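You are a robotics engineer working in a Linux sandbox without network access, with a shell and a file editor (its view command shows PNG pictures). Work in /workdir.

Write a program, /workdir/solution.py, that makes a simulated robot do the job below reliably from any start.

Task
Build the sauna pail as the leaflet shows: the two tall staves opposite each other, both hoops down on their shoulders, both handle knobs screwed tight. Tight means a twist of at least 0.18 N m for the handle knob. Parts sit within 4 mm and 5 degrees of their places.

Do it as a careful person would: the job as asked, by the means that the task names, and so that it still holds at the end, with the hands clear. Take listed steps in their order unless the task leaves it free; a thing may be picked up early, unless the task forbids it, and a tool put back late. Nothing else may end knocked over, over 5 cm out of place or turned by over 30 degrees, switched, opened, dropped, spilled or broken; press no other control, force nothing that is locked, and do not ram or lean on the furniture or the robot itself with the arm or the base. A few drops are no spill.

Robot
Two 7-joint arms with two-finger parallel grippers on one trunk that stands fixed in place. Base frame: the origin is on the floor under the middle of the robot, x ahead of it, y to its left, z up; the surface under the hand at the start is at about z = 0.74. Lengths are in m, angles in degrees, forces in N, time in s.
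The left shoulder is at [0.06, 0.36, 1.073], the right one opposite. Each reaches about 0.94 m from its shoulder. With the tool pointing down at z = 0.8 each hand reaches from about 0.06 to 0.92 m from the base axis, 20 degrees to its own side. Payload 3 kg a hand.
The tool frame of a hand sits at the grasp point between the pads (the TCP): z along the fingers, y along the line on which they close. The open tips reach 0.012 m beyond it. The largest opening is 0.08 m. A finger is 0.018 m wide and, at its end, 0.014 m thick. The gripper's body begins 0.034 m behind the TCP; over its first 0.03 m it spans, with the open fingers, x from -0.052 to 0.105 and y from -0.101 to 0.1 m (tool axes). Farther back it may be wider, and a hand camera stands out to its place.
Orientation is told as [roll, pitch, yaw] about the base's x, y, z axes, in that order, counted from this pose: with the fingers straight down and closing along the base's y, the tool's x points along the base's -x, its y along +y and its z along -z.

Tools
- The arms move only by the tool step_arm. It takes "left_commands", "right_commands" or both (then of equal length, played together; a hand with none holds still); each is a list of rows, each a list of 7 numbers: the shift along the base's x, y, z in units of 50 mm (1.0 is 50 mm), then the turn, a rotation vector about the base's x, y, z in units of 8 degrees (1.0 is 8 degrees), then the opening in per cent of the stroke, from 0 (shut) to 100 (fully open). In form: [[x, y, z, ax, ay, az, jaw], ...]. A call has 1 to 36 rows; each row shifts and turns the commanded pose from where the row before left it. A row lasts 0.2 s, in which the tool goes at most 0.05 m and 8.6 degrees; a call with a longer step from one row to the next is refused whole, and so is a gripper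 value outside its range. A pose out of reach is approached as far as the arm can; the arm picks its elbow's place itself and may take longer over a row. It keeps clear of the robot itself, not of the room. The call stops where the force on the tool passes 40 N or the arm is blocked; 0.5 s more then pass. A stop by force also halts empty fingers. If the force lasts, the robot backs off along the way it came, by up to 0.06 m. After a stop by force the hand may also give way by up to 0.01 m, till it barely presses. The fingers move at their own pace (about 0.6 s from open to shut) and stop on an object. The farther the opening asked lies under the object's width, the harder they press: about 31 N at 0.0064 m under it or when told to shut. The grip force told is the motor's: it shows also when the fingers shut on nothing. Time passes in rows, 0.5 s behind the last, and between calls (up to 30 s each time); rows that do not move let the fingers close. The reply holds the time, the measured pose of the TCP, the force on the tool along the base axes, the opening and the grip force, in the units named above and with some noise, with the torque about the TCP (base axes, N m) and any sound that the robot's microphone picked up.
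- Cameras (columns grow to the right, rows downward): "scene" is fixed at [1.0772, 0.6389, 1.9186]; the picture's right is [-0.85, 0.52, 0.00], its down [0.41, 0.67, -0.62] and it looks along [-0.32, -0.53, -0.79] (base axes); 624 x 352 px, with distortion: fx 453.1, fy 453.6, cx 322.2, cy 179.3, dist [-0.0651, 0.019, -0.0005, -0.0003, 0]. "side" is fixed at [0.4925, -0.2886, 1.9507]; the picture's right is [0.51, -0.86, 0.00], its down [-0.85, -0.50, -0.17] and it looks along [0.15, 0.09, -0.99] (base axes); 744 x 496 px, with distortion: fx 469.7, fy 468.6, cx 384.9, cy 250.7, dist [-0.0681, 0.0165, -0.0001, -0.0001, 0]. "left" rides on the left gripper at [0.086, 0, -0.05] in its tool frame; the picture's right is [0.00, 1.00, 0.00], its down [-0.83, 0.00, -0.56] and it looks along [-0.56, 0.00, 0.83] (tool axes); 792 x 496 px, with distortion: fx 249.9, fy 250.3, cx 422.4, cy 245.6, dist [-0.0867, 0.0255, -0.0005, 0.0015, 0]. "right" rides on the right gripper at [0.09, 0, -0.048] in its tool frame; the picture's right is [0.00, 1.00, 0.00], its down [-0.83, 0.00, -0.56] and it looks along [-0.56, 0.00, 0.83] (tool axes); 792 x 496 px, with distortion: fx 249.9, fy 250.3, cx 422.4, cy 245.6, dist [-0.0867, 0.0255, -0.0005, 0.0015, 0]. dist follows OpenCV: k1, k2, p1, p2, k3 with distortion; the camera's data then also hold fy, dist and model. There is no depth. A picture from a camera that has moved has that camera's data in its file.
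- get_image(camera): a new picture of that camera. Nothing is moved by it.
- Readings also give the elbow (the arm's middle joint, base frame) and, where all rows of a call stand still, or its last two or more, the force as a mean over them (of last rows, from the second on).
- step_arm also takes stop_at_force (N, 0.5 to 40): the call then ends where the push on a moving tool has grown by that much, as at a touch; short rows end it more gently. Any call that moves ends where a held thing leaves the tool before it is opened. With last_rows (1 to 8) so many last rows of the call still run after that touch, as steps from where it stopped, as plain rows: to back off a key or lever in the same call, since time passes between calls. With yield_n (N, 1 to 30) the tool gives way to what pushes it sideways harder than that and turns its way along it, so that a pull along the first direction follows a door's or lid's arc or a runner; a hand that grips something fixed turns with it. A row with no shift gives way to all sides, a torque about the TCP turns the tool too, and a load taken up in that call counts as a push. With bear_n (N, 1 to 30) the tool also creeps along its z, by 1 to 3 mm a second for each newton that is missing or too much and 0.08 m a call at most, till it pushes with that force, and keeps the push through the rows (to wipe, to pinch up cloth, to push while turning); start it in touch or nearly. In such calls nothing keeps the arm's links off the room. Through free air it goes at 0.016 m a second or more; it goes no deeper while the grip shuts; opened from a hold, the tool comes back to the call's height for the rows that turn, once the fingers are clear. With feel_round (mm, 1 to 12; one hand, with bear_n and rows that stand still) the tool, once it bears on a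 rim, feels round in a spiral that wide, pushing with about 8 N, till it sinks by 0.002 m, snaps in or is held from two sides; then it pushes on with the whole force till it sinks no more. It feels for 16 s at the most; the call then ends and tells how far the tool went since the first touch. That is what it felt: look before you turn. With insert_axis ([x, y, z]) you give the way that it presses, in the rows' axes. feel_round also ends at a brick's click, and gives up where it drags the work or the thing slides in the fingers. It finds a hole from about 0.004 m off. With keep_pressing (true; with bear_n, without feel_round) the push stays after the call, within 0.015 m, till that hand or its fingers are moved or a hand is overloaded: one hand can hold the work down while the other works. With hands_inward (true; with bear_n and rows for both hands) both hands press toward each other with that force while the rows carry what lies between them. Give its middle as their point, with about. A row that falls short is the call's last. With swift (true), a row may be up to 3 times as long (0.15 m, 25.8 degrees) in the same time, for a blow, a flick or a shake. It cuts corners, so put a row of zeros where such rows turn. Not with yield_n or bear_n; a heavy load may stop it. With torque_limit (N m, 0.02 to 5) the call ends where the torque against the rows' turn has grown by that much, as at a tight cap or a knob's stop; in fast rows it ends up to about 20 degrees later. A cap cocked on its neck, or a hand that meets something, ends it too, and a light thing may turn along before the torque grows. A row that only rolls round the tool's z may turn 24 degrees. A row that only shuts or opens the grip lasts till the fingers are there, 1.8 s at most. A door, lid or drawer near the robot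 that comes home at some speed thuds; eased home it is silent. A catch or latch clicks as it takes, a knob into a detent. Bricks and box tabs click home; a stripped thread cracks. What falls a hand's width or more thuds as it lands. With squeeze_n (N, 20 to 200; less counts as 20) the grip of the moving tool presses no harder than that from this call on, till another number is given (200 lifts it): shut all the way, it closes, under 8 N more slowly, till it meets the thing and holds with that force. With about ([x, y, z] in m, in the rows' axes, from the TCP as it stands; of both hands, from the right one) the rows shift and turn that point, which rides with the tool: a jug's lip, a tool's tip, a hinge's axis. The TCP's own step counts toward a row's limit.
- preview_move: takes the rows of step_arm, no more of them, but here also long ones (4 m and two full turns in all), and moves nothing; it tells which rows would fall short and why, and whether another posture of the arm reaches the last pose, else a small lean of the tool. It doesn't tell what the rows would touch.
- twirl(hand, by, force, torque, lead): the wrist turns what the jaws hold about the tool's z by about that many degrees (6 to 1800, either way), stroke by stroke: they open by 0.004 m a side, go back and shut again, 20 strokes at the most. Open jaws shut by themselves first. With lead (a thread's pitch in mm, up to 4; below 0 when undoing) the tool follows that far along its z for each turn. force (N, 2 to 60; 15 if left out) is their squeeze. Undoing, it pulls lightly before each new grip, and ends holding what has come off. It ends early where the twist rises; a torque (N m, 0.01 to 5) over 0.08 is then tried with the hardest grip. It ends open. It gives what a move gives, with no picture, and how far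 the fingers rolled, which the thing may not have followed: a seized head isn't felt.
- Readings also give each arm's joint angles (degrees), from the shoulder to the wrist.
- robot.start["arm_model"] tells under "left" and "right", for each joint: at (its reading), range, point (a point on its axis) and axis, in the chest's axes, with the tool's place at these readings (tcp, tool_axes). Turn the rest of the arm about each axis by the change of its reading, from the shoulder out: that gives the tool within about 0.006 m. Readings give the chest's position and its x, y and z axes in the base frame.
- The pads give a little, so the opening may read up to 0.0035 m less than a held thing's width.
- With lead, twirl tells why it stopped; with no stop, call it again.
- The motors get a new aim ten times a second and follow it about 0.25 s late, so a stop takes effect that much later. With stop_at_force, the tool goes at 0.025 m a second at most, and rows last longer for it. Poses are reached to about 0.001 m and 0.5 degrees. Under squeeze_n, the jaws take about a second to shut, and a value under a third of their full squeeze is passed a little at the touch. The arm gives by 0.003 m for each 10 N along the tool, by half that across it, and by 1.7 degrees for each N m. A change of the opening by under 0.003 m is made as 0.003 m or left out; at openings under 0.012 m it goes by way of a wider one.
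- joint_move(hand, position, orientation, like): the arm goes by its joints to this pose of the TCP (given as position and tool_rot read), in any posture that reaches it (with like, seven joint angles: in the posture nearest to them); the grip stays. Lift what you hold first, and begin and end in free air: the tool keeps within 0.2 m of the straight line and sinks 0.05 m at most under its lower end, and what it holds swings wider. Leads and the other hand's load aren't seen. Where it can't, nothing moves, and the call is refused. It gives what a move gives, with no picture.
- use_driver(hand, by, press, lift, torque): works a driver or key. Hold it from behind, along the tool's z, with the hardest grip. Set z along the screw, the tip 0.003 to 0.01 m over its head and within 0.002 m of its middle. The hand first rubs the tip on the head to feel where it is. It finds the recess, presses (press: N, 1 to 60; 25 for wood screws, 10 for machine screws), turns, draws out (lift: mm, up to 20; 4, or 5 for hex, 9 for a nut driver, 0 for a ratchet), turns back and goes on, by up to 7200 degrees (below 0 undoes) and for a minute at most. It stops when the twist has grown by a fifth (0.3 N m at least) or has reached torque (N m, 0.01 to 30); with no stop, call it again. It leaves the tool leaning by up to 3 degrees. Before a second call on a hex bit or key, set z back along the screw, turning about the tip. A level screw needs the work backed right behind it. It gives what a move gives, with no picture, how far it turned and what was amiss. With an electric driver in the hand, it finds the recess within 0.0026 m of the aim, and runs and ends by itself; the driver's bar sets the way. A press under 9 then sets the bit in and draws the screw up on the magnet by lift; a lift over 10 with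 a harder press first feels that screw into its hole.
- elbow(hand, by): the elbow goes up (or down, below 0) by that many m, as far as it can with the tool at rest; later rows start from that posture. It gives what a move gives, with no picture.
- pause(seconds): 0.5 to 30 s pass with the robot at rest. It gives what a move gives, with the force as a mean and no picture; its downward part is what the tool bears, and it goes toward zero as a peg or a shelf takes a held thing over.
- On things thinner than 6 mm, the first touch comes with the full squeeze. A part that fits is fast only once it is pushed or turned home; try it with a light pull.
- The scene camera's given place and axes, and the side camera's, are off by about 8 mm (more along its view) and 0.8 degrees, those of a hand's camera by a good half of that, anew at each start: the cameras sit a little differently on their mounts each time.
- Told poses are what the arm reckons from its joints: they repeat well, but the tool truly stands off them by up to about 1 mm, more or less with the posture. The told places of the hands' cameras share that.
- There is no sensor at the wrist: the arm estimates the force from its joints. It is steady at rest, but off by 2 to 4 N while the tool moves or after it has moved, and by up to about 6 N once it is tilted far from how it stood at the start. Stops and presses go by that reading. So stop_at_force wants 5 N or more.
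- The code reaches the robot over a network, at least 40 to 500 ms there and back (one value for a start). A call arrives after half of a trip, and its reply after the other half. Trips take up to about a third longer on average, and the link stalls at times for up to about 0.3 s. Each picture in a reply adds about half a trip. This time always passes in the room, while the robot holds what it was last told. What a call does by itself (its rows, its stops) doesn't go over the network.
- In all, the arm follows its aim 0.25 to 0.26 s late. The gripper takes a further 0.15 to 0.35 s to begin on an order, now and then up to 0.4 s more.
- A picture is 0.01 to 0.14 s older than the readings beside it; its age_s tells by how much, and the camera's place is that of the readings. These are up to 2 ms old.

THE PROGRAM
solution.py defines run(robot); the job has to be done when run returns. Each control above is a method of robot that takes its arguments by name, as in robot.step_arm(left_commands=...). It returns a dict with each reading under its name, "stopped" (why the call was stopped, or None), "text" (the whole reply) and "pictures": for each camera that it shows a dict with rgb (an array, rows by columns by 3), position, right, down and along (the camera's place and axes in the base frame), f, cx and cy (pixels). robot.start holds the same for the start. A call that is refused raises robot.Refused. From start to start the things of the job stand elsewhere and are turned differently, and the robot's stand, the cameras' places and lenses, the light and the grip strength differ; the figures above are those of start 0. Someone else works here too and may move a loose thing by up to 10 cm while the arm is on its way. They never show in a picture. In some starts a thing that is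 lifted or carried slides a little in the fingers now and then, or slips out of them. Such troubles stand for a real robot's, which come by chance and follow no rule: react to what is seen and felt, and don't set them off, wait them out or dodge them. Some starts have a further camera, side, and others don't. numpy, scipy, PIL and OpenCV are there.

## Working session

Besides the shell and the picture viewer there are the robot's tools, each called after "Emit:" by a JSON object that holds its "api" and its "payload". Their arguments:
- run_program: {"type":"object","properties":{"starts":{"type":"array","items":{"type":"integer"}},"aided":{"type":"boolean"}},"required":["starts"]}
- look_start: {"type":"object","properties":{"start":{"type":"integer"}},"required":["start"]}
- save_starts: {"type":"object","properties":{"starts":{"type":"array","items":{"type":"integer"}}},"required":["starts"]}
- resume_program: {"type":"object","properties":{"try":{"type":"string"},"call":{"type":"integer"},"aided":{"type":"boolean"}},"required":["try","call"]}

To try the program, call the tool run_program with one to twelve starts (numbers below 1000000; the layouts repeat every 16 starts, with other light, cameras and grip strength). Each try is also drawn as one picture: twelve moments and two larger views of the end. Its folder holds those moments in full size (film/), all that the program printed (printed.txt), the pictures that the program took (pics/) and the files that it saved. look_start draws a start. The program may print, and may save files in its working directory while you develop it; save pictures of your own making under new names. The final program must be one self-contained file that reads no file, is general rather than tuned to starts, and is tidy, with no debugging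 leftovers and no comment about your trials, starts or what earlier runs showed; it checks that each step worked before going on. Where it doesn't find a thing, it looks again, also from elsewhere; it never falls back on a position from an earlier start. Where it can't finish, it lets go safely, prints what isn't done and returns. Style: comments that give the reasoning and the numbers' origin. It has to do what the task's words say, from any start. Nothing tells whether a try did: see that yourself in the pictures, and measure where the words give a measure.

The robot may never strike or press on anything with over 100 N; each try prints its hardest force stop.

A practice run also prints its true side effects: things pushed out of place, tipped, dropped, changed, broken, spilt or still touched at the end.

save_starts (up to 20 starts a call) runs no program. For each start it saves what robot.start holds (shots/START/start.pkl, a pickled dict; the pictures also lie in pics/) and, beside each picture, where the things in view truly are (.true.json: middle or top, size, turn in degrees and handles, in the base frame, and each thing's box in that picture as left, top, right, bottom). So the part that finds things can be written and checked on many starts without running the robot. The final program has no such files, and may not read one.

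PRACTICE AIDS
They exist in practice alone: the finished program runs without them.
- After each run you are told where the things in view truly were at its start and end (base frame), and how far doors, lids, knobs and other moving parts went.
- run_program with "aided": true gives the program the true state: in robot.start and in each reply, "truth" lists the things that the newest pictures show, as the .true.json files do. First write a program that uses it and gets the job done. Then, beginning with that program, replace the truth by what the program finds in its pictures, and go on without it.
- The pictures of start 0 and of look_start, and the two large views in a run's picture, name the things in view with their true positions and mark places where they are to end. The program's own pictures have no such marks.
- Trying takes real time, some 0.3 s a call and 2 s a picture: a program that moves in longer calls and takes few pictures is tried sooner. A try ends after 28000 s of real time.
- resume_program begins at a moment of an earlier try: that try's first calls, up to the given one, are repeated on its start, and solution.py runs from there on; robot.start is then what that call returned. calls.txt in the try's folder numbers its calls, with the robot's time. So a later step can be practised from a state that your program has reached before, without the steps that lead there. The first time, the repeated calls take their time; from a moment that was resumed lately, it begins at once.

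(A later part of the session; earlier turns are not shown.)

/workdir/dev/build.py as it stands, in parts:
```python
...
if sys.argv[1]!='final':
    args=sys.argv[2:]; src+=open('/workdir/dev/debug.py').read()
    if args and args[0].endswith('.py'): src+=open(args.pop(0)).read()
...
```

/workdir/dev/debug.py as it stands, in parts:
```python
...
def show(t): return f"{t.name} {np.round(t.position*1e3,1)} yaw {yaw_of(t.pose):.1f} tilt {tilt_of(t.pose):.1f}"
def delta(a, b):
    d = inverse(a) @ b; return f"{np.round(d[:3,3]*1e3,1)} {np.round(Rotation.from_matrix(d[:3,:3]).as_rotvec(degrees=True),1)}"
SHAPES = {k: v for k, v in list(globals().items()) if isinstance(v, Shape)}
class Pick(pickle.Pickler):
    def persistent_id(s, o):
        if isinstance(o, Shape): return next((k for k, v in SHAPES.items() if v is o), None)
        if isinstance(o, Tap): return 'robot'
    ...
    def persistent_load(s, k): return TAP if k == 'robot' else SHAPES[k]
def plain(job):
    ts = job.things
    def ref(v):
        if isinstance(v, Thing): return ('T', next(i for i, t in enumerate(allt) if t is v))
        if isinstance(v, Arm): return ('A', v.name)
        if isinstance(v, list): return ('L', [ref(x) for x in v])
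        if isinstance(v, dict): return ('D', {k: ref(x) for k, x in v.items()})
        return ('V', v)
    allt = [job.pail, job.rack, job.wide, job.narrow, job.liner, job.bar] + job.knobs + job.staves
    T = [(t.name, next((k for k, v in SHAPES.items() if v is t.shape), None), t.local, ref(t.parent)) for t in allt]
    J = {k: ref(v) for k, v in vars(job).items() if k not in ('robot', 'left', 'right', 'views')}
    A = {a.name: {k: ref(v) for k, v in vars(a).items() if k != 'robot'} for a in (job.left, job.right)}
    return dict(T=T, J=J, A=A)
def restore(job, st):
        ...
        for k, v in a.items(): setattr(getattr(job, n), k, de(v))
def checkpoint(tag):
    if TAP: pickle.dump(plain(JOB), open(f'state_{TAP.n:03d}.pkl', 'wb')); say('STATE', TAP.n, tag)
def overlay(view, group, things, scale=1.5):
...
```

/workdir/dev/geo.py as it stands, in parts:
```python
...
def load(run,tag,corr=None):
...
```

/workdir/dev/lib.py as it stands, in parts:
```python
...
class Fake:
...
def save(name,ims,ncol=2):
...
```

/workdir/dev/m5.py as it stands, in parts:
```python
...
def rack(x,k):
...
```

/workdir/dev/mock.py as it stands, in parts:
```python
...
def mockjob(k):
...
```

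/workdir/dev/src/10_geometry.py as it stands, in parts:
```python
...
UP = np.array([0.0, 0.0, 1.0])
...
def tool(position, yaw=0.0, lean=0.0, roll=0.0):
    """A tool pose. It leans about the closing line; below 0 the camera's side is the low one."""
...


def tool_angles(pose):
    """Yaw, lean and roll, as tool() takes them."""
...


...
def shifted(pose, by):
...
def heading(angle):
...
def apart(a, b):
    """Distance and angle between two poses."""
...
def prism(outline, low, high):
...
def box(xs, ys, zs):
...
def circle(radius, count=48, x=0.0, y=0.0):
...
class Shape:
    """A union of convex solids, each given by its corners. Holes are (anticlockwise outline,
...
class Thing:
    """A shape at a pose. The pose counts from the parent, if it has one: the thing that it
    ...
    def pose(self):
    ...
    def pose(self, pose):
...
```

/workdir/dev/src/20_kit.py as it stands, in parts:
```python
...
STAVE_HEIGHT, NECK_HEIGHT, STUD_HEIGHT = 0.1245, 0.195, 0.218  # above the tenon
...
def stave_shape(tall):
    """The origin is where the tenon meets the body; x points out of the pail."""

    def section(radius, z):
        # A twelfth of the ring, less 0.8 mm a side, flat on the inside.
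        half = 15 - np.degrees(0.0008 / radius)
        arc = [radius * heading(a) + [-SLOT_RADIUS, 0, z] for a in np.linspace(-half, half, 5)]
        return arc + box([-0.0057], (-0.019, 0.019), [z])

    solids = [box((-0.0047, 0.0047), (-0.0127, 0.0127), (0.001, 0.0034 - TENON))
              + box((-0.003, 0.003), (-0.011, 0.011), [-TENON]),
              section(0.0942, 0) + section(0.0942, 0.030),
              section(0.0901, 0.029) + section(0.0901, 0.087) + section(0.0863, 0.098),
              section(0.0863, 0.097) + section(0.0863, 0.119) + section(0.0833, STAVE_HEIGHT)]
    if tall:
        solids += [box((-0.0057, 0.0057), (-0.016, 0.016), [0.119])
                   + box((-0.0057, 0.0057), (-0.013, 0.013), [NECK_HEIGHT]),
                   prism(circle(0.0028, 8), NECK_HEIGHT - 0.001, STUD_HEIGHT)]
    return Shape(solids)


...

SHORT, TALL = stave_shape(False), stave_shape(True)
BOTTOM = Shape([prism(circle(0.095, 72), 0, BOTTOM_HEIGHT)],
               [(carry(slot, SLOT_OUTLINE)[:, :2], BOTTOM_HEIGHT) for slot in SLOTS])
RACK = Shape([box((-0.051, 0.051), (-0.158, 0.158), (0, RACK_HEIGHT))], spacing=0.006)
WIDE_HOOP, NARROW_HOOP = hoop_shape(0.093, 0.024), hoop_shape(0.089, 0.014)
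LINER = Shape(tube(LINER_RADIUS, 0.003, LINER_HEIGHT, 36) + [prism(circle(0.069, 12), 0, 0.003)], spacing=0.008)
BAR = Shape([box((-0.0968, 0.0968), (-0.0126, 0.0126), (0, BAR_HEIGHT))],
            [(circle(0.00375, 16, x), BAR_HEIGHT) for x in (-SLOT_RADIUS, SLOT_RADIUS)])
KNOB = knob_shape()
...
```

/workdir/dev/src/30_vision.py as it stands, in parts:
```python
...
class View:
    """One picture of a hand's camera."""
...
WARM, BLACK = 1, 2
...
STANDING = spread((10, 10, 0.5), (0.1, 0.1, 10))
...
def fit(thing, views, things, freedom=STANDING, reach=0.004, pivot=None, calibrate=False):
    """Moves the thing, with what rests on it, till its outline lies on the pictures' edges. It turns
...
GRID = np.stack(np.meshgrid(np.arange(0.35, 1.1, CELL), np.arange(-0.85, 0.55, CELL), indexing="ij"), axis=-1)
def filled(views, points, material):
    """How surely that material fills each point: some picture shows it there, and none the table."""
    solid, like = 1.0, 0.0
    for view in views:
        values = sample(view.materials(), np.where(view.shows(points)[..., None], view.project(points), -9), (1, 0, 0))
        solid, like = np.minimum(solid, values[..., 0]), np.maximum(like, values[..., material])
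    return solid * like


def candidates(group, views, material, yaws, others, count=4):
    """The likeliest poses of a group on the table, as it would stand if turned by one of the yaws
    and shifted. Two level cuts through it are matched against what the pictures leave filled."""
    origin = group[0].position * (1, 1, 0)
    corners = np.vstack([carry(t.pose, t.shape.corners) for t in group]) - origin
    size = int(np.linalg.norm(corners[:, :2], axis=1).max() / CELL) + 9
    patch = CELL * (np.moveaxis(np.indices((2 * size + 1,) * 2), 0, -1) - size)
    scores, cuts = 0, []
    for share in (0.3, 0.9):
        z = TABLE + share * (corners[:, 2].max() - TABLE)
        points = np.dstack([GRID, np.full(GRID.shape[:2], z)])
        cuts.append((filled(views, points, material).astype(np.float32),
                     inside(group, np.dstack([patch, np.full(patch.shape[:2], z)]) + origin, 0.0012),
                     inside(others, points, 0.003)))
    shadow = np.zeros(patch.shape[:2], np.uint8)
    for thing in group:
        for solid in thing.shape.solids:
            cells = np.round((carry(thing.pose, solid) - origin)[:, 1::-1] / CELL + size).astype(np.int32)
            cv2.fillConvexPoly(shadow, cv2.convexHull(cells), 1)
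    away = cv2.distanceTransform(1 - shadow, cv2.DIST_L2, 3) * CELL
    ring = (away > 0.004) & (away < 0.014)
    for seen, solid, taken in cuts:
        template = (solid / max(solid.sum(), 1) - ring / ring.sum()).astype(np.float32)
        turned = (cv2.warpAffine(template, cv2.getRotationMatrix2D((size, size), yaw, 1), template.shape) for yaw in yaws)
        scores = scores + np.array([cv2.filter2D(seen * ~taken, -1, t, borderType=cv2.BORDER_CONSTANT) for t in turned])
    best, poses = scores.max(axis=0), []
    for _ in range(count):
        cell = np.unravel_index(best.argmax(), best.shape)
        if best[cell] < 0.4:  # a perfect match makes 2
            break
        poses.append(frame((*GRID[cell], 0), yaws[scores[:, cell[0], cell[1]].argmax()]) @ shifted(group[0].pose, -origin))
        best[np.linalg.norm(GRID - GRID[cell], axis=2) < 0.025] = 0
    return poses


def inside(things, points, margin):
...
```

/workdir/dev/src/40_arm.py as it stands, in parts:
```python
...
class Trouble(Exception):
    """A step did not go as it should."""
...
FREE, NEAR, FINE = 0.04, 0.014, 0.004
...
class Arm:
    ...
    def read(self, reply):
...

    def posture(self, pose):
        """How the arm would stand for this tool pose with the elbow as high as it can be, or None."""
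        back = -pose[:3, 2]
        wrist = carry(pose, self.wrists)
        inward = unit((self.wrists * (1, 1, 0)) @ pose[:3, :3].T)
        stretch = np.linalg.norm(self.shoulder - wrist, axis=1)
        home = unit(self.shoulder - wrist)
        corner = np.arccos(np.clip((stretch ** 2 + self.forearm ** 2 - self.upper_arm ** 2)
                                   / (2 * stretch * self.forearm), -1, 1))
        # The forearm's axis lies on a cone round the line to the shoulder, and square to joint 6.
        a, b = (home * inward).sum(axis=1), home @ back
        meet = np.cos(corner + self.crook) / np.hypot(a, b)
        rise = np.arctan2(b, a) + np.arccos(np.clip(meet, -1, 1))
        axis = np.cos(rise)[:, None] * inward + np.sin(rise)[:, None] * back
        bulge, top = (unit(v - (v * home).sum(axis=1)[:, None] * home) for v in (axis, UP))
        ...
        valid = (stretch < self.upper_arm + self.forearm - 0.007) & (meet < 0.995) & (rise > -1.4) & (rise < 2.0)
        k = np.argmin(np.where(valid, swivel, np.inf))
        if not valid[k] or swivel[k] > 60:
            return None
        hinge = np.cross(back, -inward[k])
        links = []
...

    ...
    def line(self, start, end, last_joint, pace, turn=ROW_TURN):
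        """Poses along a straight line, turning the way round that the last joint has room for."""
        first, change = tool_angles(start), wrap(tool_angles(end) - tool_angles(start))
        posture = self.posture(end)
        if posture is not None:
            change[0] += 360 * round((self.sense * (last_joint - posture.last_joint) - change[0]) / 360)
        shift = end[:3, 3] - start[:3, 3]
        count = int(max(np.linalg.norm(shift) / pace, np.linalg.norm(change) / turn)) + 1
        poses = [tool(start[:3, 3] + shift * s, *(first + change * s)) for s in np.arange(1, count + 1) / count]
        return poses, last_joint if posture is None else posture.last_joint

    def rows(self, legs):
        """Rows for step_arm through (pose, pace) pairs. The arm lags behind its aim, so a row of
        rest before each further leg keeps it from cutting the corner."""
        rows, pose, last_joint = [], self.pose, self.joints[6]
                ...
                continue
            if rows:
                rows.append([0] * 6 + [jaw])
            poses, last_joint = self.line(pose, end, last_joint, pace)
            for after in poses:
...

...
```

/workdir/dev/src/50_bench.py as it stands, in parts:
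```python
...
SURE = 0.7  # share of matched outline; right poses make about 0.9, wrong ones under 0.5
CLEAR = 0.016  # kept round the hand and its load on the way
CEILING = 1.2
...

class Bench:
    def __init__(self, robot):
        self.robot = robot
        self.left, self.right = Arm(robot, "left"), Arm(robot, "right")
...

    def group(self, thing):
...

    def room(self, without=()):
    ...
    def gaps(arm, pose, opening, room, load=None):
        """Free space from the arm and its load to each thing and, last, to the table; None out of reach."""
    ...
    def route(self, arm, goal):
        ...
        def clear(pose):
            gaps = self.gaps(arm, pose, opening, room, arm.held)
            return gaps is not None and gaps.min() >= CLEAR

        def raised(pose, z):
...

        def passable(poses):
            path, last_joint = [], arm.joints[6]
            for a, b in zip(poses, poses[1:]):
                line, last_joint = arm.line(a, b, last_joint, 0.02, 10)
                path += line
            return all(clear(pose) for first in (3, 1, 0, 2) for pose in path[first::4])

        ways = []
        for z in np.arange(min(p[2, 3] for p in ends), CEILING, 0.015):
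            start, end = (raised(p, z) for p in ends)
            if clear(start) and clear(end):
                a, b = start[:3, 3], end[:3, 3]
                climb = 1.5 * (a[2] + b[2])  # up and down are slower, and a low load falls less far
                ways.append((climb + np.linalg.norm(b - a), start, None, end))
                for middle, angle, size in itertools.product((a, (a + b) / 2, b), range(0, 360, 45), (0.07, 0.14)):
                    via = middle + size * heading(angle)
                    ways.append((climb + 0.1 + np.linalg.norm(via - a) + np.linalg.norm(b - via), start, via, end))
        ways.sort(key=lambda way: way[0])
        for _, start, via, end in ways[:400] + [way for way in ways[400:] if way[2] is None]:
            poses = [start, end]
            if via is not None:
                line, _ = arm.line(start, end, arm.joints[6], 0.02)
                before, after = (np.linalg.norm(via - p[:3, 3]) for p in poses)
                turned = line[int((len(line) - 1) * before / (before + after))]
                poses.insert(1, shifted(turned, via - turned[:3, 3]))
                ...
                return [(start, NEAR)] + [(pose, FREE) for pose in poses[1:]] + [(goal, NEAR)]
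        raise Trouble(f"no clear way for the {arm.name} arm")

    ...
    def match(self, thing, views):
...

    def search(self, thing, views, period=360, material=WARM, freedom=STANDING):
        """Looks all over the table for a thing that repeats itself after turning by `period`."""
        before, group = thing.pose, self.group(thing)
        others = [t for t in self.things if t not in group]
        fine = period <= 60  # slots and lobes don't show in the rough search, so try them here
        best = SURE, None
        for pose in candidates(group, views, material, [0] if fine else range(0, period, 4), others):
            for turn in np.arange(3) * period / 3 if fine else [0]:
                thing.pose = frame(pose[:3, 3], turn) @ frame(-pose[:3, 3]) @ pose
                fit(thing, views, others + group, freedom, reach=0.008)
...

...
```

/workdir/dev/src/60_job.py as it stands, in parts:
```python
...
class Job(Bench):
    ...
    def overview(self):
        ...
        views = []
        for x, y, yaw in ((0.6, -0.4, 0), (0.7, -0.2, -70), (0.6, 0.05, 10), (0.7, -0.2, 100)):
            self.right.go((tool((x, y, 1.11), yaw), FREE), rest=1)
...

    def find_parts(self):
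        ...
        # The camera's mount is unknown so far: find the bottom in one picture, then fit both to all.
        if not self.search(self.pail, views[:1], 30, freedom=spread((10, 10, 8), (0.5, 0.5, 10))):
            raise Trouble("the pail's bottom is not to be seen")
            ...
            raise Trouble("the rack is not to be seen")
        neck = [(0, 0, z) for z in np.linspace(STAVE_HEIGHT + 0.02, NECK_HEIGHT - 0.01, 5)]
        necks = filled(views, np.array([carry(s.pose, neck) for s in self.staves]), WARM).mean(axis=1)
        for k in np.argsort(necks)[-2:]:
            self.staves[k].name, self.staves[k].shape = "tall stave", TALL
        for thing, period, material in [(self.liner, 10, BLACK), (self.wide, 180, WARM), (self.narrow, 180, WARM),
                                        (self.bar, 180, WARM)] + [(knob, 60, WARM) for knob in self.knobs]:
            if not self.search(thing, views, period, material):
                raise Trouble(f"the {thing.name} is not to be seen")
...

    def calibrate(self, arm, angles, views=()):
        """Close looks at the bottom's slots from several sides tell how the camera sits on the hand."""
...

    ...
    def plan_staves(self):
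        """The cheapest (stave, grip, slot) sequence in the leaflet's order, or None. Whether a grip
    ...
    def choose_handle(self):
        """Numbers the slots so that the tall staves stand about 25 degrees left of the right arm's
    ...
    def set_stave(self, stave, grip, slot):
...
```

```bash
cd /workdir && cat > dev/t3.py <<'EOF'
import sys; sys.argv=['x']
exec(open('dev/mock.py').read())
J,M=mockjob(0); J.choose_handle(); A=J.right
old=Bench.route
def route(self,arm,goal):
    try: return old(self,arm,goal)
    except Trouble:
        print('joint',arm.joints[6]); room=self.room([arm.held])
        for z in (1.04,1.07,1.1):
            a,b=(shifted(p,(z-p[2,3])*UP) for p in (arm.pose,goal))
            for p in [a]+arm.line(a,b,arm.joints[6],0.05,25)[0]:
                po=arm.posture(p); g=self.gaps(arm,p,arm.width,room,arm.held)
                print(np.round(p[:3,3],3),np.round(tool_angles(p)),po and (po.last_joint,round(po.swivel),round(po.stretch,3),round(g.min(),3),(room.things+[None])[g.argmin()].name))
        raise
Bench.route=route
for s,g,j in J.plan_staves()[1]: J.set_stave(s,g,j)
EOF
python dev/t3.py 2>&1 | head -40
```

```text
joint -204.0
[ 0.563 -0.022  1.04 ] [-95. -30.   0.] (np.float64(-204.0), 37, np.float64(0.63), np.float64(0.02), 'short stave')
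[ 0.6   -0.045  1.04 ] [-119.  -30.    0.] (np.float64(-204.0), 3, np.float64(0.666), np.float64(0.03), 'pail')
[ 0.638 -0.067  1.04 ] [-144.  -30.    0.] (np.float64(-188.0), 1, np.float64(0.7), np.float64(0.03), 'pail')
[ 0.676 -0.089  1.04 ] [-168.  -30.    0.] None
[ 0.713 -0.112  1.04 ] [167. -30.   0.] None
[ 0.751 -0.134  1.04 ] [143. -30.   0.] None
[ 0.788 -0.157  1.04 ] [118. -30.  -0.] None
[ 0.826 -0.179  1.04 ] [ 94. -30.  -0.] (np.float64(-94.0), 3, np.float64(0.706), np.float64(0.009), 'tall stave')
[ 0.563 -0.022  1.07 ] [-95. -30.   0.] (np.float64(-204.0), 41, np.float64(0.639), np.float64(0.03), 'pail')
[ 0.6   -0.045  1.07 ] [-119.  -30.    0.] (np.float64(-204.0), 5, np.float64(0.675), np.float64(0.03), 'pail')
[ 0.638 -0.067  1.07 ] [-144.  -30.    0.] (np.float64(-188.0), 2, np.float64(0.709), np.float64(0.03), 'pail')
[ 0.676 -0.089  1.07 ] [-168.  -30.    0.] None
[ 0.713 -0.112  1.07 ] [167. -30.   0.] None
[ 0.751 -0.134  1.07 ] [143. -30.   0.] None
[ 0.788 -0.157  1.07 ] [118. -30.  -0.] None
[ 0.826 -0.179  1.07 ] [ 94. -30.  -0.] (np.float64(-90.0), 3, np.float64(0.712), np.float64(0.009), 'tall stave')
[ 0.563 -0.022  1.1  ] [-95. -30.   0.] (np.float64(114.0), 45, np.float64(0.639), np.float64(0.03), 'pail')
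[ 0.6   -0.045  1.1  ] [-119.  -30.    0.] (np.float64(-204.0), 7, np.float64(0.685), np.float64(0.03), 'pail')
[ 0.638 -0.067  1.1  ] [-144.  -30.    0.] None
[ 0.676 -0.089  1.1  ] [-168.  -30.    0.] None
[ 0.713 -0.112  1.1  ] [167. -30.   0.] None
[ 0.751 -0.134  1.1  ] [143. -30.   0.] None
[ 0.788 -0.157  1.1  ] [118. -30.  -0.] None
[ 0.826 -0.179  1.1  ] [ 94. -30.  -0.] None
Traceback (most recent call last):
  File "/workdir/dev/t3.py", line 16, in <module>
    for s,g,j in J.plan_staves()[1]: J.set_stave(s,g,j)
                                     ~~~~~~~~~~~^^^^^^^
  File "solution", line 1014, in set_stave
  File "solution", line 787, in travel
  File "/workdir/dev/t3.py", line 6, in route
    try: return old(self,arm,goal)
                ~~~^^^^^^^^^^^^^^^
  File "solution", line 784, in route
mock.Trouble: no clear way for the right arm
```

```bash
cd /workdir && python - <<'EOF'
p='/workdir/dev/src/50_bench.py'; s=open(p).read()
a=s.index('        def passable(poses):'); b=s.index('        raise Trouble(f"no clear way')
s=s[:a]+'''        def passable(poses):
            path, last_joint = [], arm.joints[6]
            for a, b in zip(poses, poses[1:]):
                line, last_joint = arm.line(a, b, last_joint, 0.02, 10)
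                path += line
            return all(clear(pose) for first in (3, 1, 0, 2) for pose in path[first::4])

        # A way may bend once, at any stage of the hand's turn. It costs the rows that it takes.
        ways, bends = [], [np.zeros(3)] + [size * heading(a) for a in range(0, 360, 45) for size in (0.07, 0.14)]
        turning, _ = arm.line(arm.pose, goal, arm.joints[6], np.inf)
        for z in np.arange(min(p[2, 3] for p in ends), CEILING, 0.015):
            start, end = (raised(p, z) for p in ends)
            if clear(start) and clear(end):
                a, b, turn = start[:3, 3], end[:3, 3], len(turning) - 1
                climb = (a[2] + b[2]) / NEAR
                ways.append((climb + np.hypot(np.linalg.norm(b - a) / FREE, turn), [start, end]))
                for middle, bend, done in itertools.product((a, (a + b) / 2, b), bends, {0, turn // 2, turn}):
                    via = middle + bend
                    cost = np.hypot(np.linalg.norm(via - a) / FREE, done) + np.hypot(np.linalg.norm(b - via) / FREE, turn - done)
                    ways.append((climb + cost + 3, [start, shifted(turning[done], via - turning[done][:3, 3]), end]))
        for _, poses in sorted(ways, key=lambda way: way[0]):
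            if clear(poses[1]) and passable(poses):
                return [(poses[0], NEAR)] + [(pose, FREE) for pose in poses[1:]] + [(goal, NEAR)]
'''+s[b:]
open(p,'w').write(s)
p='/workdir/dev/src/40_arm.py'; s=open(p).read()
s=s.replace('''    def posture(self, pose):
        """How the arm would stand for this tool pose with the elbow as high as it can be, or None."""''','''    def posture(self, pose, last_joint=None):
        """How the arm would stand for this tool pose with the elbow as high as it can be, or None.
        Where either end of the last joint's range would do, it keeps to the one nearer the given value."""''')
s=s.replace('''        k = np.argmin(np.where(valid, swivel, np.inf))
        if not valid[k] or swivel[k] > 60:
            return None''','''        valid &= swivel < 60
        if not valid.any():
            return None
        detour = 0 if last_joint is None else 0.2 * np.abs(self.last_joint - last_joint)
        k = np.argmin(np.where(valid, swivel + detour, np.inf))''')
s=s.replace('''        posture = self.posture(end)
        if posture is not None:
            change''','''        posture = self.posture(end, last_joint)
        if posture is not None:
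            change''')
open(p,'w').write(s)
EOF
python dev/mock.py 0
```

```text
3
True 33.999999999999986
7 [-90. -20.] 6 swivel 2 t=24 cpu=0.1
6 [-90. -40.] 0 swivel 3 t=21 cpu=0.2
10 [-90. -30.] 7 swivel 3 t=28 cpu=0.2
11 [90.  0.] 8 swivel 33 t=23 cpu=0.3
2 [-90.   0.] 9 swivel 3 t=23 cpu=0.2
3 [-90.  14.] 10 swivel 13 t=27 cpu=0.4Traceback (most recent call last):
  File "/workdir/dev/mock.py", line 45, in <module>
    M.maxsw=0; t0=M.t; c=time.time(); J.set_stave(s,g,j); print(J.staves.index(s),np.round(tool_angles(g.pose)[:2]),j,f'swivel {M.maxsw:.0f} t={M.t-t0:.0f} cpu={time.time()-c:.1f}')
                                      ~~~~~~~~~~~^^^^^^^
  File "solution", line 1013, in set_stave
  File "solution", line 786, in travel
  File "solution", line 783, in route
mock.Trouble: no clear way for the right arm
```

```bash
cd /workdir && python - <<'EOF'
p='/workdir/dev/src/50_bench.py'; s=open(p).read()
s=s.replace('''            gaps = self.gaps(arm, pose, opening, room, arm.held)
            return gaps is not None and gaps.min() >= CLEAR
''','''            # Close to its ends the way is taken slowly, and may pass nearer.
            gaps = self.gaps(arm, pose, opening, room, arm.held)
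            along = min(np.linalg.norm(pose[:2, 3] - p[:2, 3]) for p in ends)
            return gaps is not None and gaps.min() >= min(CLEAR, 0.006 + along / 4)
''')
s=s.replace('''        turning, _ = arm.line(arm.pose, goal, arm.joints[6], np.inf)
''','''        turning = [arm.pose] + arm.line(arm.pose, goal, arm.joints[6], np.inf)[0]
''')
open(p,'w').write(s)
p='/workdir/dev/src/40_arm.py'; s=open(p).read()
s=s.replace('''        count = int(max(np.linalg.norm(shift) / pace, np.linalg.norm(change) / turn)) + 1
        poses = [tool(start[:3, 3] + shift * s, *(first + change * s)) for s in np.arange(1, count + 1) / count]
''','''        count = int(max(np.linalg.norm(shift) / pace, np.linalg.norm(change) / turn)) + 1
        # It sets off and arrives gently, since the arm lags behind its aim and would cut corners.
        steps = np.array([0.3, 0.7] + [1] * max(0, count - 2) + [0.7, 0.3] if count > 1 else [0.5, 0.5])
        poses = [tool(start[:3, 3] + shift * s, *(first + change * s)) for s in np.cumsum(steps) / steps.sum()]
''')
s=s.replace('''        """Rows for step_arm through (pose, pace) pairs. The arm lags behind its aim, so a row of
        rest before each further leg keeps it from cutting the corner."""''','''        """Rows for step_arm through (pose, pace) pairs."""''')
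s=s.replace('''            if rows:
                rows.append([0] * 6 + [jaw])
''','')
open(p,'w').write(s)
EOF
python dev/mock.py 0 && python dev/build.py dev
```

```text
3
True 33.999999999999986
7 [-90. -20.] 6 swivel 2 t=26 cpu=0.6
6 [-90. -40.] 0 swivel 3 t=23 cpu=0.2
10 [-90. -30.] 7 swivel 3 t=27 cpu=1.7
11 [90.  0.] 8 swivel 31 t=26 cpu=1.8
2 [-90.   0.] 9 swivel 3 t=26 cpu=0.7
3 [-90.  14.] 10 swivel 13 t=31 cpu=1.9
5 [ 90. -30.] 11 swivel 39 t=28 cpu=1.7
0 [-90. -30.] 1 swivel 3 t=28 cpu=2.4
8 [-90. -14.] 2 swivel 1 t=25 cpu=0.4
9 [-90.   0.] 3 swivel 1 t=22 cpu=0.3
1 [-90.   0.] 4 swivel 2 t=21 cpu=0.2
4 [ 90. -30.] 5 swivel 25 t=34 cpu=1.1
0 337.7999999999997 108 39 14.728602886199951
```

Emit:
{"api": "run_program", "payload": {"starts": [0]}}

```text
start 0: the program ran to its end; ended at 18 s after 11 calls; force stops 0; side effects: none; picture: runs/007_start0/film.png
truly, at the start (base frame, m): pail bottom middle [0.74, -0.18, 0.754], turned -86.0 degrees; tall handle stave middle [0.648, 0.231, 0.866], turned 85.0 degrees; short stave middle [0.557, -0.026, 0.819], turned 85.0 degrees; short stave middle [0.562, 0.026, 0.819], turned 85.0 degrees; short stave middle [0.567, 0.079, 0.819], turned 85.0 degrees; short stave middle [0.572, 0.132, 0.819], turned 85.0 degrees; short stave middle [0.577, 0.185, 0.819], turned 85.0 degrees; tall handle stave middle [0.643, 0.178, 0.866], turned 85.0 degrees; short stave middle [0.582, 0.237, 0.819], turned 85.0 degrees; short stave middle [0.623, -0.033, 0.819], turned 85.0 degrees; short stave middle [0.628, 0.02, 0.819], turned 85.0 degrees; short stave middle [0.633, 0.073, 0.819], turned 85.0 degrees; short stave middle [0.638, 0.126, 0.819], turned 85.0 degrees; wide hoop middle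 [0.805, 0.055, 0.752], turned -88.0 degrees; narrow hoop middle [0.819, -0.458, 0.747], turned -91.0 degrees; pail liner middle [0.632, -0.595, 0.809], turned -89.0 degrees
truly, at the end (base frame, m): pail bottom middle [0.74, -0.18, 0.754], turned -86.0 degrees; tall handle stave middle [0.648, 0.231, 0.866], turned 85.0 degrees; short stave middle [0.557, -0.026, 0.819], turned 85.0 degrees; short stave middle [0.562, 0.026, 0.819], turned 85.0 degrees; short stave middle [0.567, 0.079, 0.819], turned 85.0 degrees; short stave middle [0.572, 0.132, 0.819], turned 85.0 degrees; short stave middle [0.577, 0.185, 0.819], turned 85.0 degrees; tall handle stave middle [0.643, 0.178, 0.866], turned 85.0 degrees; short stave middle [0.582, 0.237, 0.819], turned 85.0 degrees; short stave middle [0.623, -0.033, 0.819], turned 85.0 degrees; short stave middle [0.628, 0.02, 0.819], turned 85.0 degrees; short stave middle [0.633, 0.073, 0.819], turned 85.0 degrees; short stave middle [0.638, 0.126, 0.819], turned 85.0 degrees; wide hoop middle [0.805, 0.055, 0.752], turned -88.0 degrees; narrow hoop middle [0.819, -0.458, 0.747], turned -91.0 degrees; pail liner middle [0.632, -0.595, 0.809], turned -89.0 degrees
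Traceback (most recent call last):
  File "solution.py", line 1139, in run
    try: (MAIN if 'MAIN' in globals() else _run)(TAP)
         ~~~~~~~~~~~~~~~~~~~~~~~~~~~~~~~~~~~~~~~^^^^^
  File "solution.py", line 1034, in run
    job.find_parts()
    ~~~~~~~~~~~~~~^^
  File "solution.py", line 927, in find_parts
    raise Trouble("the rack is not to be seen")
<run_path>.Trouble: the rack is not to be seen

calls 11 clock 18.1 cpu 5
```

```bash
cd /workdir && d=$(ls -d runs/* | tail -1) && cut -c1-260 $d/log.txt | head -120
```

```text
#1 t=1.4 step_arm left rows=4 {} p=[0.6397, 0.271, 1.1205] r=[0.0, 0.0, -0.1] F=[0.1, -1.1, 0.3] M=[0.24, -0.08, 0.01] w=0.0801 g=0.2 q=[4, 5, 4, 105, 0, 70, 9] stop=None
    left joints allow a turn about the tool's z of: [210.0, -110.0]
#2 t=3.0 step_arm right rows=5 {} p=[0.5461, -0.2117, 1.1204] r=[0.0, 0.0, -0.1] F=[1.8, 0.4, 0.7] M=[-0.12, 0.28, 0.08] w=0.0801 g=0.1 q=[12, -9, 4, 121, 1, 68, 16] stop=None
    right joints allow a turn about the tool's z of: [100.0, -220.0]
#3 t=5.8 step_arm left rows=11 {} p=[0.4497, 0.5002, 1.1196] r=[0.0, 0.0, 0.0] F=[0.6, 0.0, 3.9] M=[0.12, -0.05, 0.03] w=0.0801 g=0.1 q=[-8, -26, -11, 137, -5, 68, -16] stop=None
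    left joints allow a turn about the tool's z of: [240.0, -190.0]
  > arrived [0.3 0.2 0.4] [0. 0. 0.] posture (-20, 0, np.float64(0.414), array([0.  , 0.34, 1.39])) elbow [-0.01  0.37  1.39]
#4 t=8.0 step_arm right rows=8 {} p=[0.6003, -0.4004, 1.11] r=[0.0, 0.1, -0.1] F=[0.4, 0.8, -1.3] M=[-0.14, 0.14, 0.03] w=0.0801 g=0.1 q=[3, -3, -7, 116, 0, 67, -4] stop=None
    right joints allow a turn about the tool's z of: [120.0, -200.0]
#5 get_image {'camera': 'right'}
#6 t=11.1 step_arm right rows=12 {} p=[0.7003, -0.1999, 1.11] r=[-0.1, 0.2, -69.8] F=[1.6, -1.4, -1.7] M=[0.12, 0.17, 0.04] w=0.0801 g=0.1 q=[15, 19, -1, 87, 1, 74, 83] stop=None
    right joints allow a turn about the tool's z of: [40.0, -300.0]
#7 get_image {'camera': 'right'}
#8 t=14.3 step_arm right rows=13 {} p=[0.6013, 0.0496, 1.1101] r=[-0.2, -0.2, 10.1] F=[1.3, 0.5, 1.9] M=[0.0, 0.09, 0.03] w=0.0801 g=0.1 q=[25, 23, 15, 82, -6, 76, 31] stop=None
    right joints allow a turn about the tool's z of: [90.0, -250.0]
#9 get_image {'camera': 'right'}
#10 t=18.1 step_arm right rows=15 {} p=[0.6998, -0.2003, 1.1097] r=[0.4, 0.0, 99.9] F=[1.8, -0.3, 1.3] M=[-0.08, 0.34, -0.07] w=0.0801 g=0.1 q=[-1, 20, 18, 87, -6, 74, -82] stop=None
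    right joints allow a turn about the tool's z of: [210.0, -130.0]
#11 get_image {'camera': 'right'}
  > search True 1.00 n=374 pail [ 732.7 -175.3  737.1] yaw 3.7 tilt 0.2
  > search False 0.02 n=300 rack [  0.   0. 740.] yaw 0.0 tilt 0.0
  > TROUBLE the rack is not to be seen
  > Traceback (most recent call last):
  File "solution.py", line 1139, in run
    try: (MAIN if 'MAIN' in globals() else _run)(TAP)
         ~~~~~~~~~~~~~~~~~~~~~~~~~~~~~~~~~~~~~~~^^^^^
  File "solution.py", line 1034, in run
    job.find_parts()
    ~~~~~~~~~~~~~~^^
  File "solution.py", line 927, in find_parts
    raise Trouble("the rack is not to be seen")
<run_path>.Trouble: the rack is not to be seen

  > STATE 11 end
```

```bash
cd /workdir && cat >> dev/lib.py <<'EOF'
_dbg=open('/workdir/dev/debug.py').read()
exec(_dbg[_dbg.index('SHAPES ='):_dbg.index('class Pick')]); exec(_dbg[_dbg.index('def plain'):_dbg.index('def checkpoint')]); exec(_dbg[_dbg.index('def delta'):_dbg.index('SHAPES =')])
def rundir(n): return glob.glob(f'/workdir/runs/{int(n):03d}_*')[0]
def loadlook(run,n,job=None):
    d=pickle.load(open(f'{rundir(run)}/look_{n:03d}.pkl','rb')); d['lens']['rgb']=cv2.imdecode(d['lens']['rgb'],1)
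    J=job or Job(Fake(0))
    if job is None: restore(J,d['state'])
    A=getattr(J,d['arm']); keep=A.pose,A.width; st=d['state']['A'][d['arm']]; A.pose,A.width=st['pose'][1],st['width'][1]
    v=View(d['lens'],A)
    if job is not None: A.pose,A.width=keep
    return J,v
def loadstate(run,n):
    J=Job(Fake(0)); restore(J,pickle.load(open(f'{rundir(run)}/state_{n:03d}.pkl','rb'))); return J
def looks(run): return sorted(int(f[-7:-4]) for f in glob.glob(rundir(run)+'/look_*.pkl'))
EOF
cat > dev/t4.py <<'EOF'
exec(open('dev/lib.py').read())
J=loadstate(7,11); V=[loadlook(7,n,J)[1] for n in looks(7)]
print(delta(np.eye(4),J.right.mount),show(J.pail))
G=J.group(J.rack)
C=candidates(G,V,WARM,range(0,360,4),[J.pail])
for c in C:
    J.rack.pose=c; print(show(J.rack)); fit(J.rack,V,J.things,reach=0.008); print('  ',show(J.rack),match(G,V,J.things))
J.rack.pose=C[0]; fit(J.rack,V,J.things,reach=0.008)
ims=[overlay(v,G+[J.pail],J.things,1) for v in V]
for z in (0.75,0.785,0.877):
    P=np.dstack([GRID,np.full(GRID.shape[:2],z)]); ims.append(np.dstack([filled(V,P,WARM),filled(V,P,BLACK),filled(V,P,WARM)*0])[::-1,::-1]*255)
save('a',[i.astype(np.uint8) for i in ims])
EOF
python dev/t4.py
```

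```text
[-2.3  9.4  1.9] [ 0.3 -0.1  0.1] pail [ 739.9 -178.6  740. ] yaw 3.5 tilt 0.0
rack [604. 102. 740.] yaw -4.0 tilt 0.0
   rack [605.6 101.4 740.5] yaw -5.1 tilt 0.0 (np.float64(0.5678772157371379), np.float64(1156.5))
rack [600.  76. 740.] yaw -4.0 tilt 0.0
   rack [601.9  75.3 739.5] yaw -4.0 tilt 0.1 (np.float64(0.22782174094127447), np.float64(1200.5))
rack [610. 128. 740.] yaw 172.0 tilt 0.0
   rack [608.6 111.5 741. ] yaw 174.1 tilt 0.4 (np.float64(0.3954575818303273), np.float64(1122.75))
rack [598.  50. 740.] yaw -4.0 tilt 0.0
   rack [601.7  50.2 740.8] yaw -5.7 tilt 0.1 (np.float64(0.3762705238467553), np.float64(1279.0))
```

View /workdir/v/a.png

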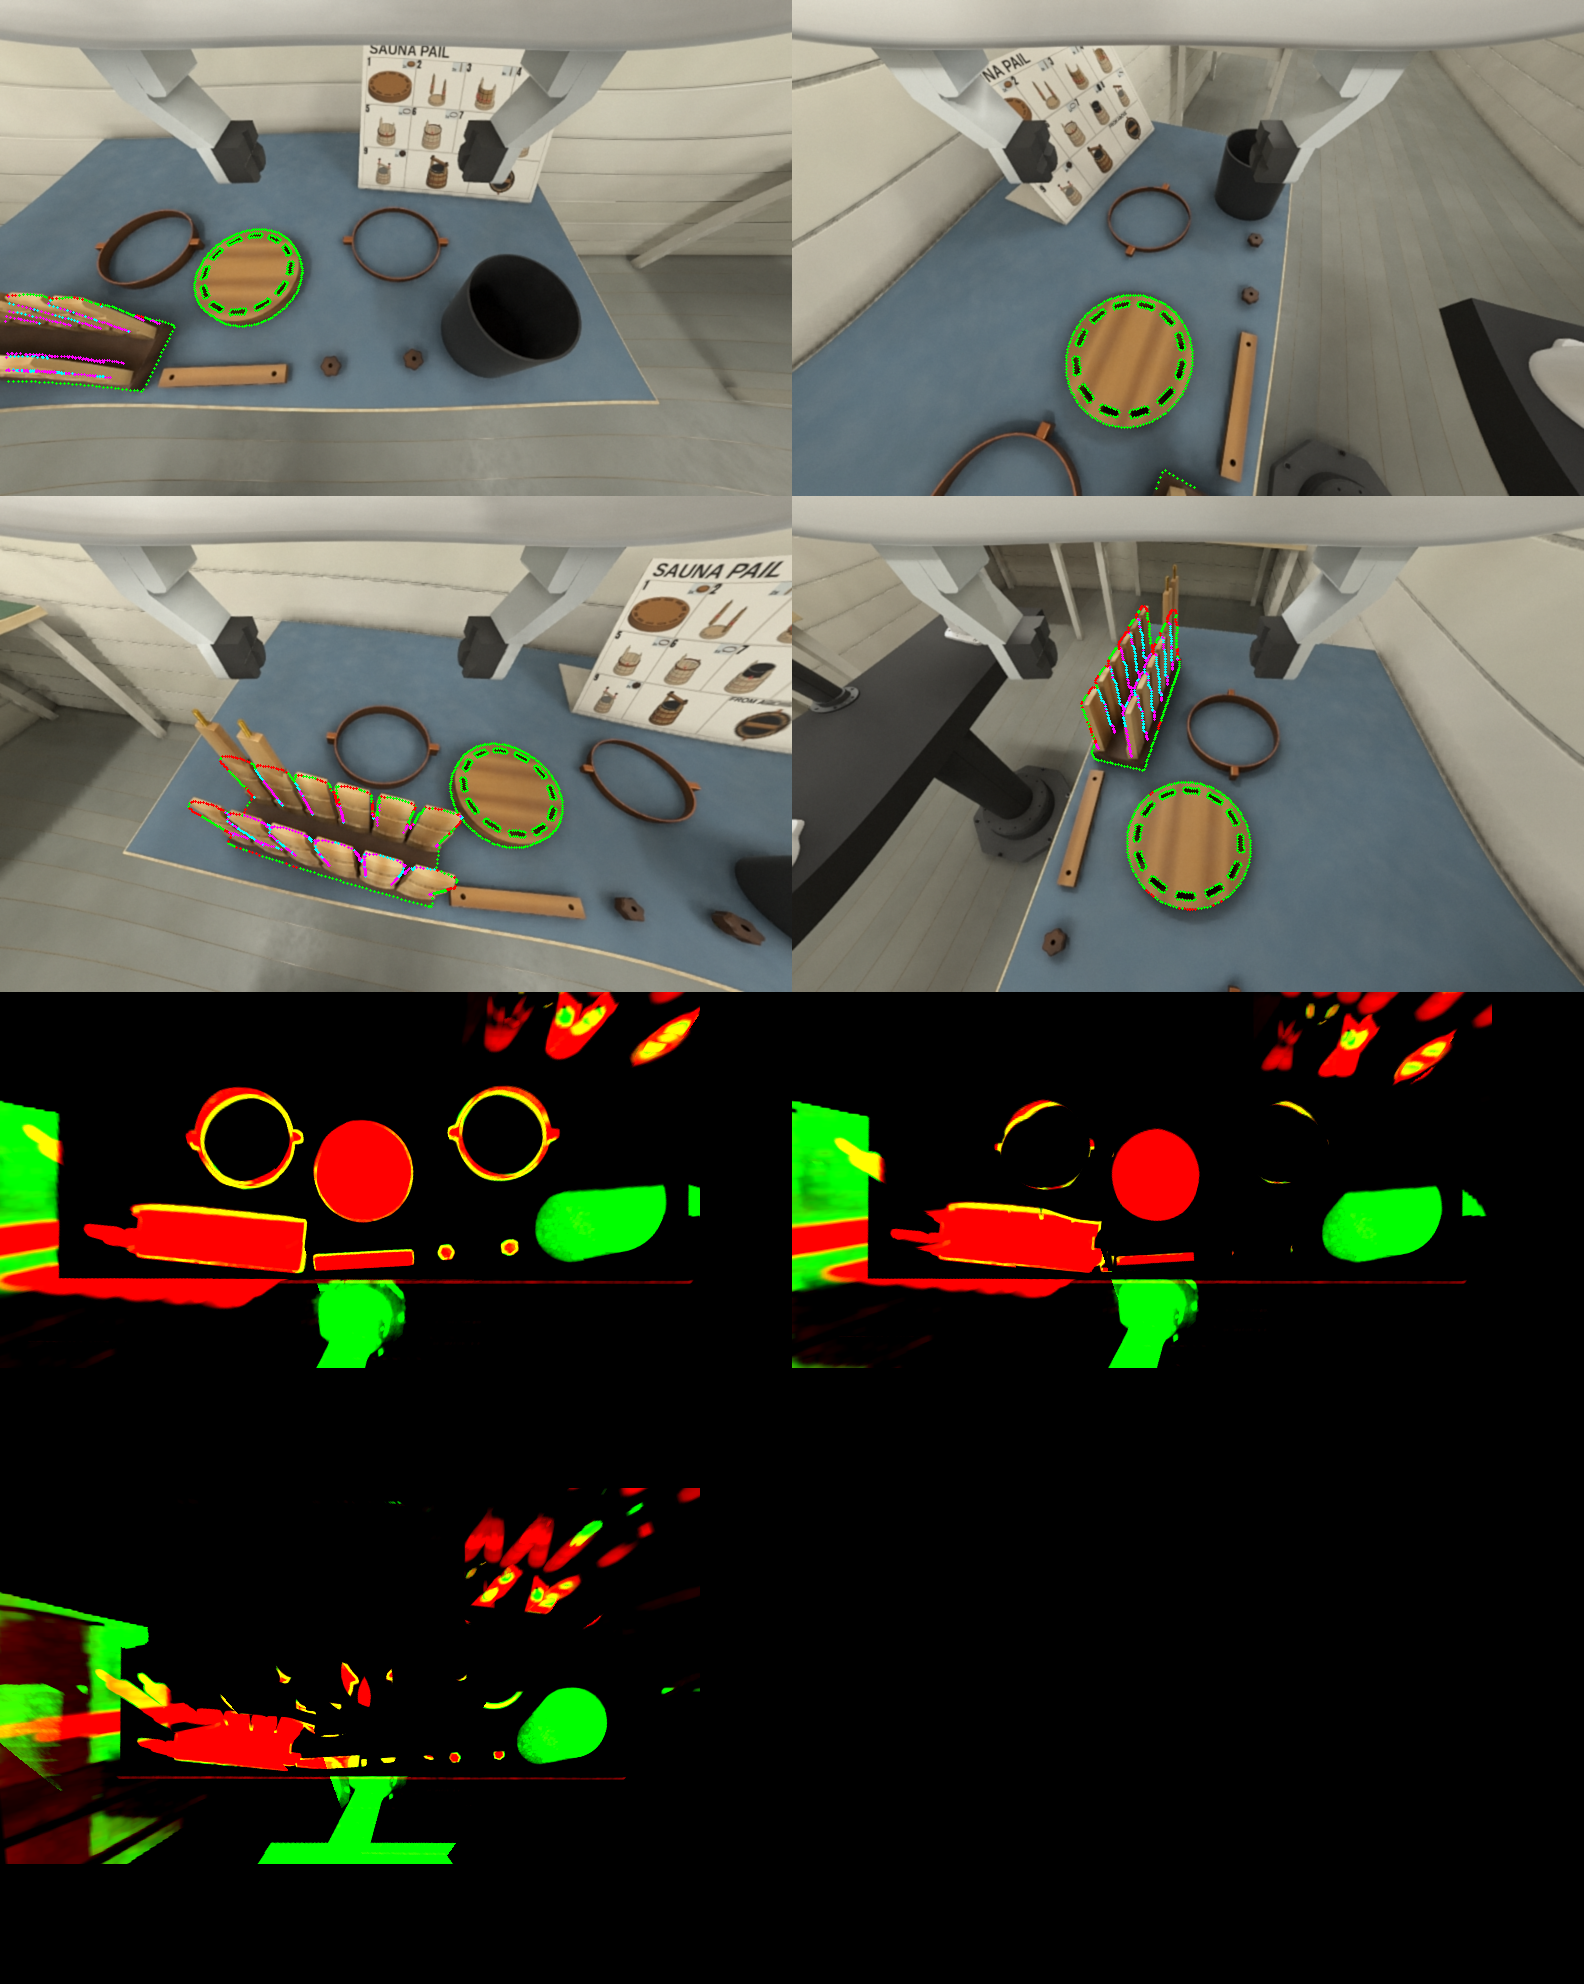

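```bash
cd /workdir && python - <<'EOF'
p='/workdir/dev/src/30_vision.py'; s=open(p).read()
s=s.replace('''    """How surely that material fills each point: some picture shows it there, and none the table."""''','''    """For each point, how surely no picture shows the table through it, and how surely it is then
    filled by that material."""''')
s=s.replace('''    return solid * like

''','''    return solid, solid * like

''')
s=s.replace('''        cuts.append((filled(views, points, material).astype(np.float32),
                     inside(group, np.dstack([patch, np.full(patch.shape[:2], z)]) + origin, 0.0012),
                     inside(others, points, 0.003)))
''','''        cut = inside(group, np.dstack([patch, np.full(patch.shape[:2], z)]) + origin, 0.0012)
        solid, like = filled(views, points, material) * ~inside(others, points, 0.003)
        pairs += [(like, cut / cut.sum()), (solid, ring / -ring.sum())]
''')
a=s.index("    shadow = np.zeros(patch"); b=s.index("    for seen, solid, taken in cuts:")
shadow=s[a:b]; s=s[:a]+s[b:]
s=s.replace("    scores, cuts = 0, []\n",shadow+"    scores, pairs = 0, []\n")
s=s.replace('''    for seen, solid, taken in cuts:
        template = (solid / max(solid.sum(), 1) - ring / ring.sum()).astype(np.float32)
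        turned = (cv2.warpAffine(template, cv2.getRotationMatrix2D((size, size), yaw, 1), template.shape) for yaw in yaws)
        scores = scores + np.array([cv2.filter2D(seen * ~taken, -1, t, borderType=cv2.BORDER_CONSTANT) for t in turned])
''','''    for seen, template in pairs:
        turned = (cv2.warpAffine(template, cv2.getRotationMatrix2D((size, size), yaw, 1), template.shape) for yaw in yaws)
        scores = scores + np.array([cv2.filter2D(seen.astype(np.float32), -1, t) for t in turned])
''')
s=s.replace("if best[cell] < 0.4:","if best[cell] < 0.2:")
open(p,'w').write(s)
p='/workdir/dev/src/50_bench.py'; s=open(p).read()
s=s.replace('''    def search(self, thing, views, period=360, material=WARM, freedom=STANDING):
        """Looks all over the table for a thing that repeats itself after turning by `period`."""
        before, group = thing.pose, self.group(thing)
        others = [t for t in self.things if t not in group]
        fine = period <= 60  # slots and lobes don't show in the rough search, so try them here
        best = SURE, None
        for pose in candidates(group, views, material, [0] if fine else range(0, period, 4), others):
            for turn in np.arange(3) * period / 3 if fine else [0]:
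''','''    def search(self, thing, views, freedom=STANDING):
        """Looks all over the table for a thing, in whatever turn."""
        before, group = thing.pose, self.group(thing)
        others = [t for t in self.things if t not in group]
        material, yaws, turns = APPEARANCE[thing.shape]
        best = SURE, None
        for pose in candidates(group, views, material, yaws, others):
            for turn in turns:
''')
s=s.replace('''

class Bench:''','''# What a thing is made of, the yaws for the rough search, and the turns that only the edges tell apart.
HALF_TURN = range(0, 180, 4)
APPEARANCE = {BOTTOM: (WARM, [0], (0, 10, -10)), RACK: (WARM, HALF_TURN, (0, 180)), LINER: (BLACK, [0], [0]),
              WIDE_HOOP: (WARM, HALF_TURN, [0]), NARROW_HOOP: (WARM, HALF_TURN, [0]), BAR: (WARM, HALF_TURN, [0]),
              KNOB: (WARM, [0], (0, 20, 40))}


class Bench:''')
open(p,'w').write(s)
p='/workdir/dev/src/60_job.py'; s=open(p).read()
s=s.replace("views[:1], 30, freedom","views[:1], freedom")
s=s.replace("WARM).mean(axis=1)","WARM)[1].mean(axis=1)")
s=s.replace('''        for thing, period, material in [(self.liner, 10, BLACK), (self.wide, 180, WARM), (self.narrow, 180, WARM),
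                                        (self.bar, 180, WARM)] + [(knob, 60, WARM) for knob in self.knobs]:
            if not self.search(thing, views, period, material):''','''        for thing in [self.liner, self.wide, self.narrow, self.bar] + self.knobs:
            if not self.search(thing, views):''')
s=s.replace("(0.6, -0.4, 0), (0.7, -0.2, -70)","(0.6, -0.45, 0), (0.7, -0.2, -70)")
open(p,'w').write(s)
EOF
cat > dev/t4.py <<'EOF'
# replay find_parts on the recorded overview pictures
exec(open('dev/lib.py').read())
import sys
def replay(run):
    J=Job(Fake(0)); st=loadstate(run,max(int(f[-7:-4]) for f in glob.glob(rundir(run)+'/state_*'))); J.right.camera=st.right.camera
    V=[loadlook(run,n,J)[1] for n in looks(run)[:4]]
    Arm.go=lambda *a,**k:None; Bench.park=lambda *a:None; Job.overview=lambda s:V; Job.calibrate=lambda *a:None
    if not hasattr(Bench,'_s'):
        Bench._s=Bench.search
        def search(s,t,v,*a,**k):
            c=time.time(); ok=s._s(t,v,*a,**k); m=match(s.group(t),v,s.things+[t]); print(ok,show(t),np.round(m,2),round(time.time()-c,1)); return ok
        Bench.search=search
    try: J.find_parts()
    except Trouble as e: print(e)
    print(delta(np.eye(4),J.right.mount),[k for k,s in enumerate(J.staves) if s.shape is TALL],np.round(match(J.group(J.rack),V,J.things),2))
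    save('a',[overlay(v,J.things,J.things,1) for v in V])
for r in sys.argv[1:]: replay(r)
EOF
python dev/t4.py 7
```

```text
True pail [ 732.6 -175.4  737.2] yaw 3.7 tilt 0.2 [  1. 374.] 0.4
True rack [606.9 102.  740.4] yaw 174.6 tilt 0.1 [7.10000e-01 1.13875e+03] 4.9
True liner [ 631.1 -594.1  738.7] yaw -1.1 tilt 0.1 [  0.93 335.5 ] 1.8
True wide hoop [805.3  55.9 740. ] yaw 92.2 tilt 0.0 [  0.87 788.75] 4.3
True narrow hoop [ 817.9 -456.8  739.9] yaw 88.4 tilt 0.0 [  0.91 651.25] 3.7
True handle bar [ 564.3 -178.4  738.7] yaw 93.1 tilt 0.0 [  0.87 585.  ] 3.3
True knob [ 580.5 -343.1  738.7] yaw -22.5 tilt 0.0 [  1.   230.75] 2.0
True knob [ 589.7 -469.9  738.3] yaw 6.6 tilt 0.0 [  0.99 176.  ] 2.4
[-2.3  9.6  1.9] [ 0.3 -0.1  0.1] [3, 4] [6.500e-01 1.233e+03]
```

```bash
cd /workdir && python - <<'EOF'
p='/workdir/dev/src/60_job.py'; s=open(p).read()
a=s.index("        neck = [(0, 0, z)"); b=s.index("        for thing in [self.liner")
s=s[:a]+'''        for stave in sorted(self.staves, key=lambda stave: self.neck_seen(stave, views))[-2:]:
            stave.name, stave.shape = "tall stave", TALL
'''+s[b:]
s=s.replace('''    def calibrate(''','''    def neck_seen(self, stave, views):
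        neck = Thing("neck", NECK, stave.pose)
        return match([neck], views, self.things + [neck])[0]

    def calibrate(''')
open(p,'w').write(s)
p='/workdir/dev/src/20_kit.py'; s=open(p).read()
s=s.replace('''    if tall:
        solids += [box((-0.0057, 0.0057), (-0.016, 0.016), [0.119])
                   + box((-0.0057, 0.0057), (-0.013, 0.013), [NECK_HEIGHT]),
                   prism(circle(0.0028, 8), NECK_HEIGHT - 0.001, STUD_HEIGHT)]
    return Shape(solids)''','''    return Shape(solids + NECK.solids * tall)''')
s=s.replace('''SHORT, TALL =''','''NECK = Shape([box((-0.0057, 0.0057), (-0.016, 0.016), [0.119]) + box((-0.0057, 0.0057), (-0.013, 0.013), [NECK_HEIGHT]),
              prism(circle(0.0028, 8), NECK_HEIGHT - 0.001, STUD_HEIGHT)])
SHORT, TALL =''')
open(p,'w').write(s)
EOF
cat >> dev/t4.py <<'EOF'
EOF
sed -i "s/    save('a',\[overlay(v,J.things,J.things,1) for v in V\])/    save('a',[overlay(v,J.things,J.things,1) for v in V]); save('b',[overlay(V[2],J.things,J.things,3)[600:1300,500:1500],overlay(V[3],J.things,J.things,3)[150:850,800:1400]]); print([round(J.neck_seen(s,V),2) for s in J.staves])/" dev/t4.py; python dev/t4.py 7 | tail -2
```

```text
[-2.3  9.6  1.9] [ 0.3 -0.1  0.1] [6, 7] [7.50000e-01 1.26575e+03]
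[np.float64(0.16), np.float64(0.06), np.float64(0.07), np.float64(0.09), np.float64(0.04), np.float64(0.05), np.float64(0.74), np.float64(0.82), np.float64(0.05), np.float64(0.15), np.float64(0.17), np.float64(0.14)]
```

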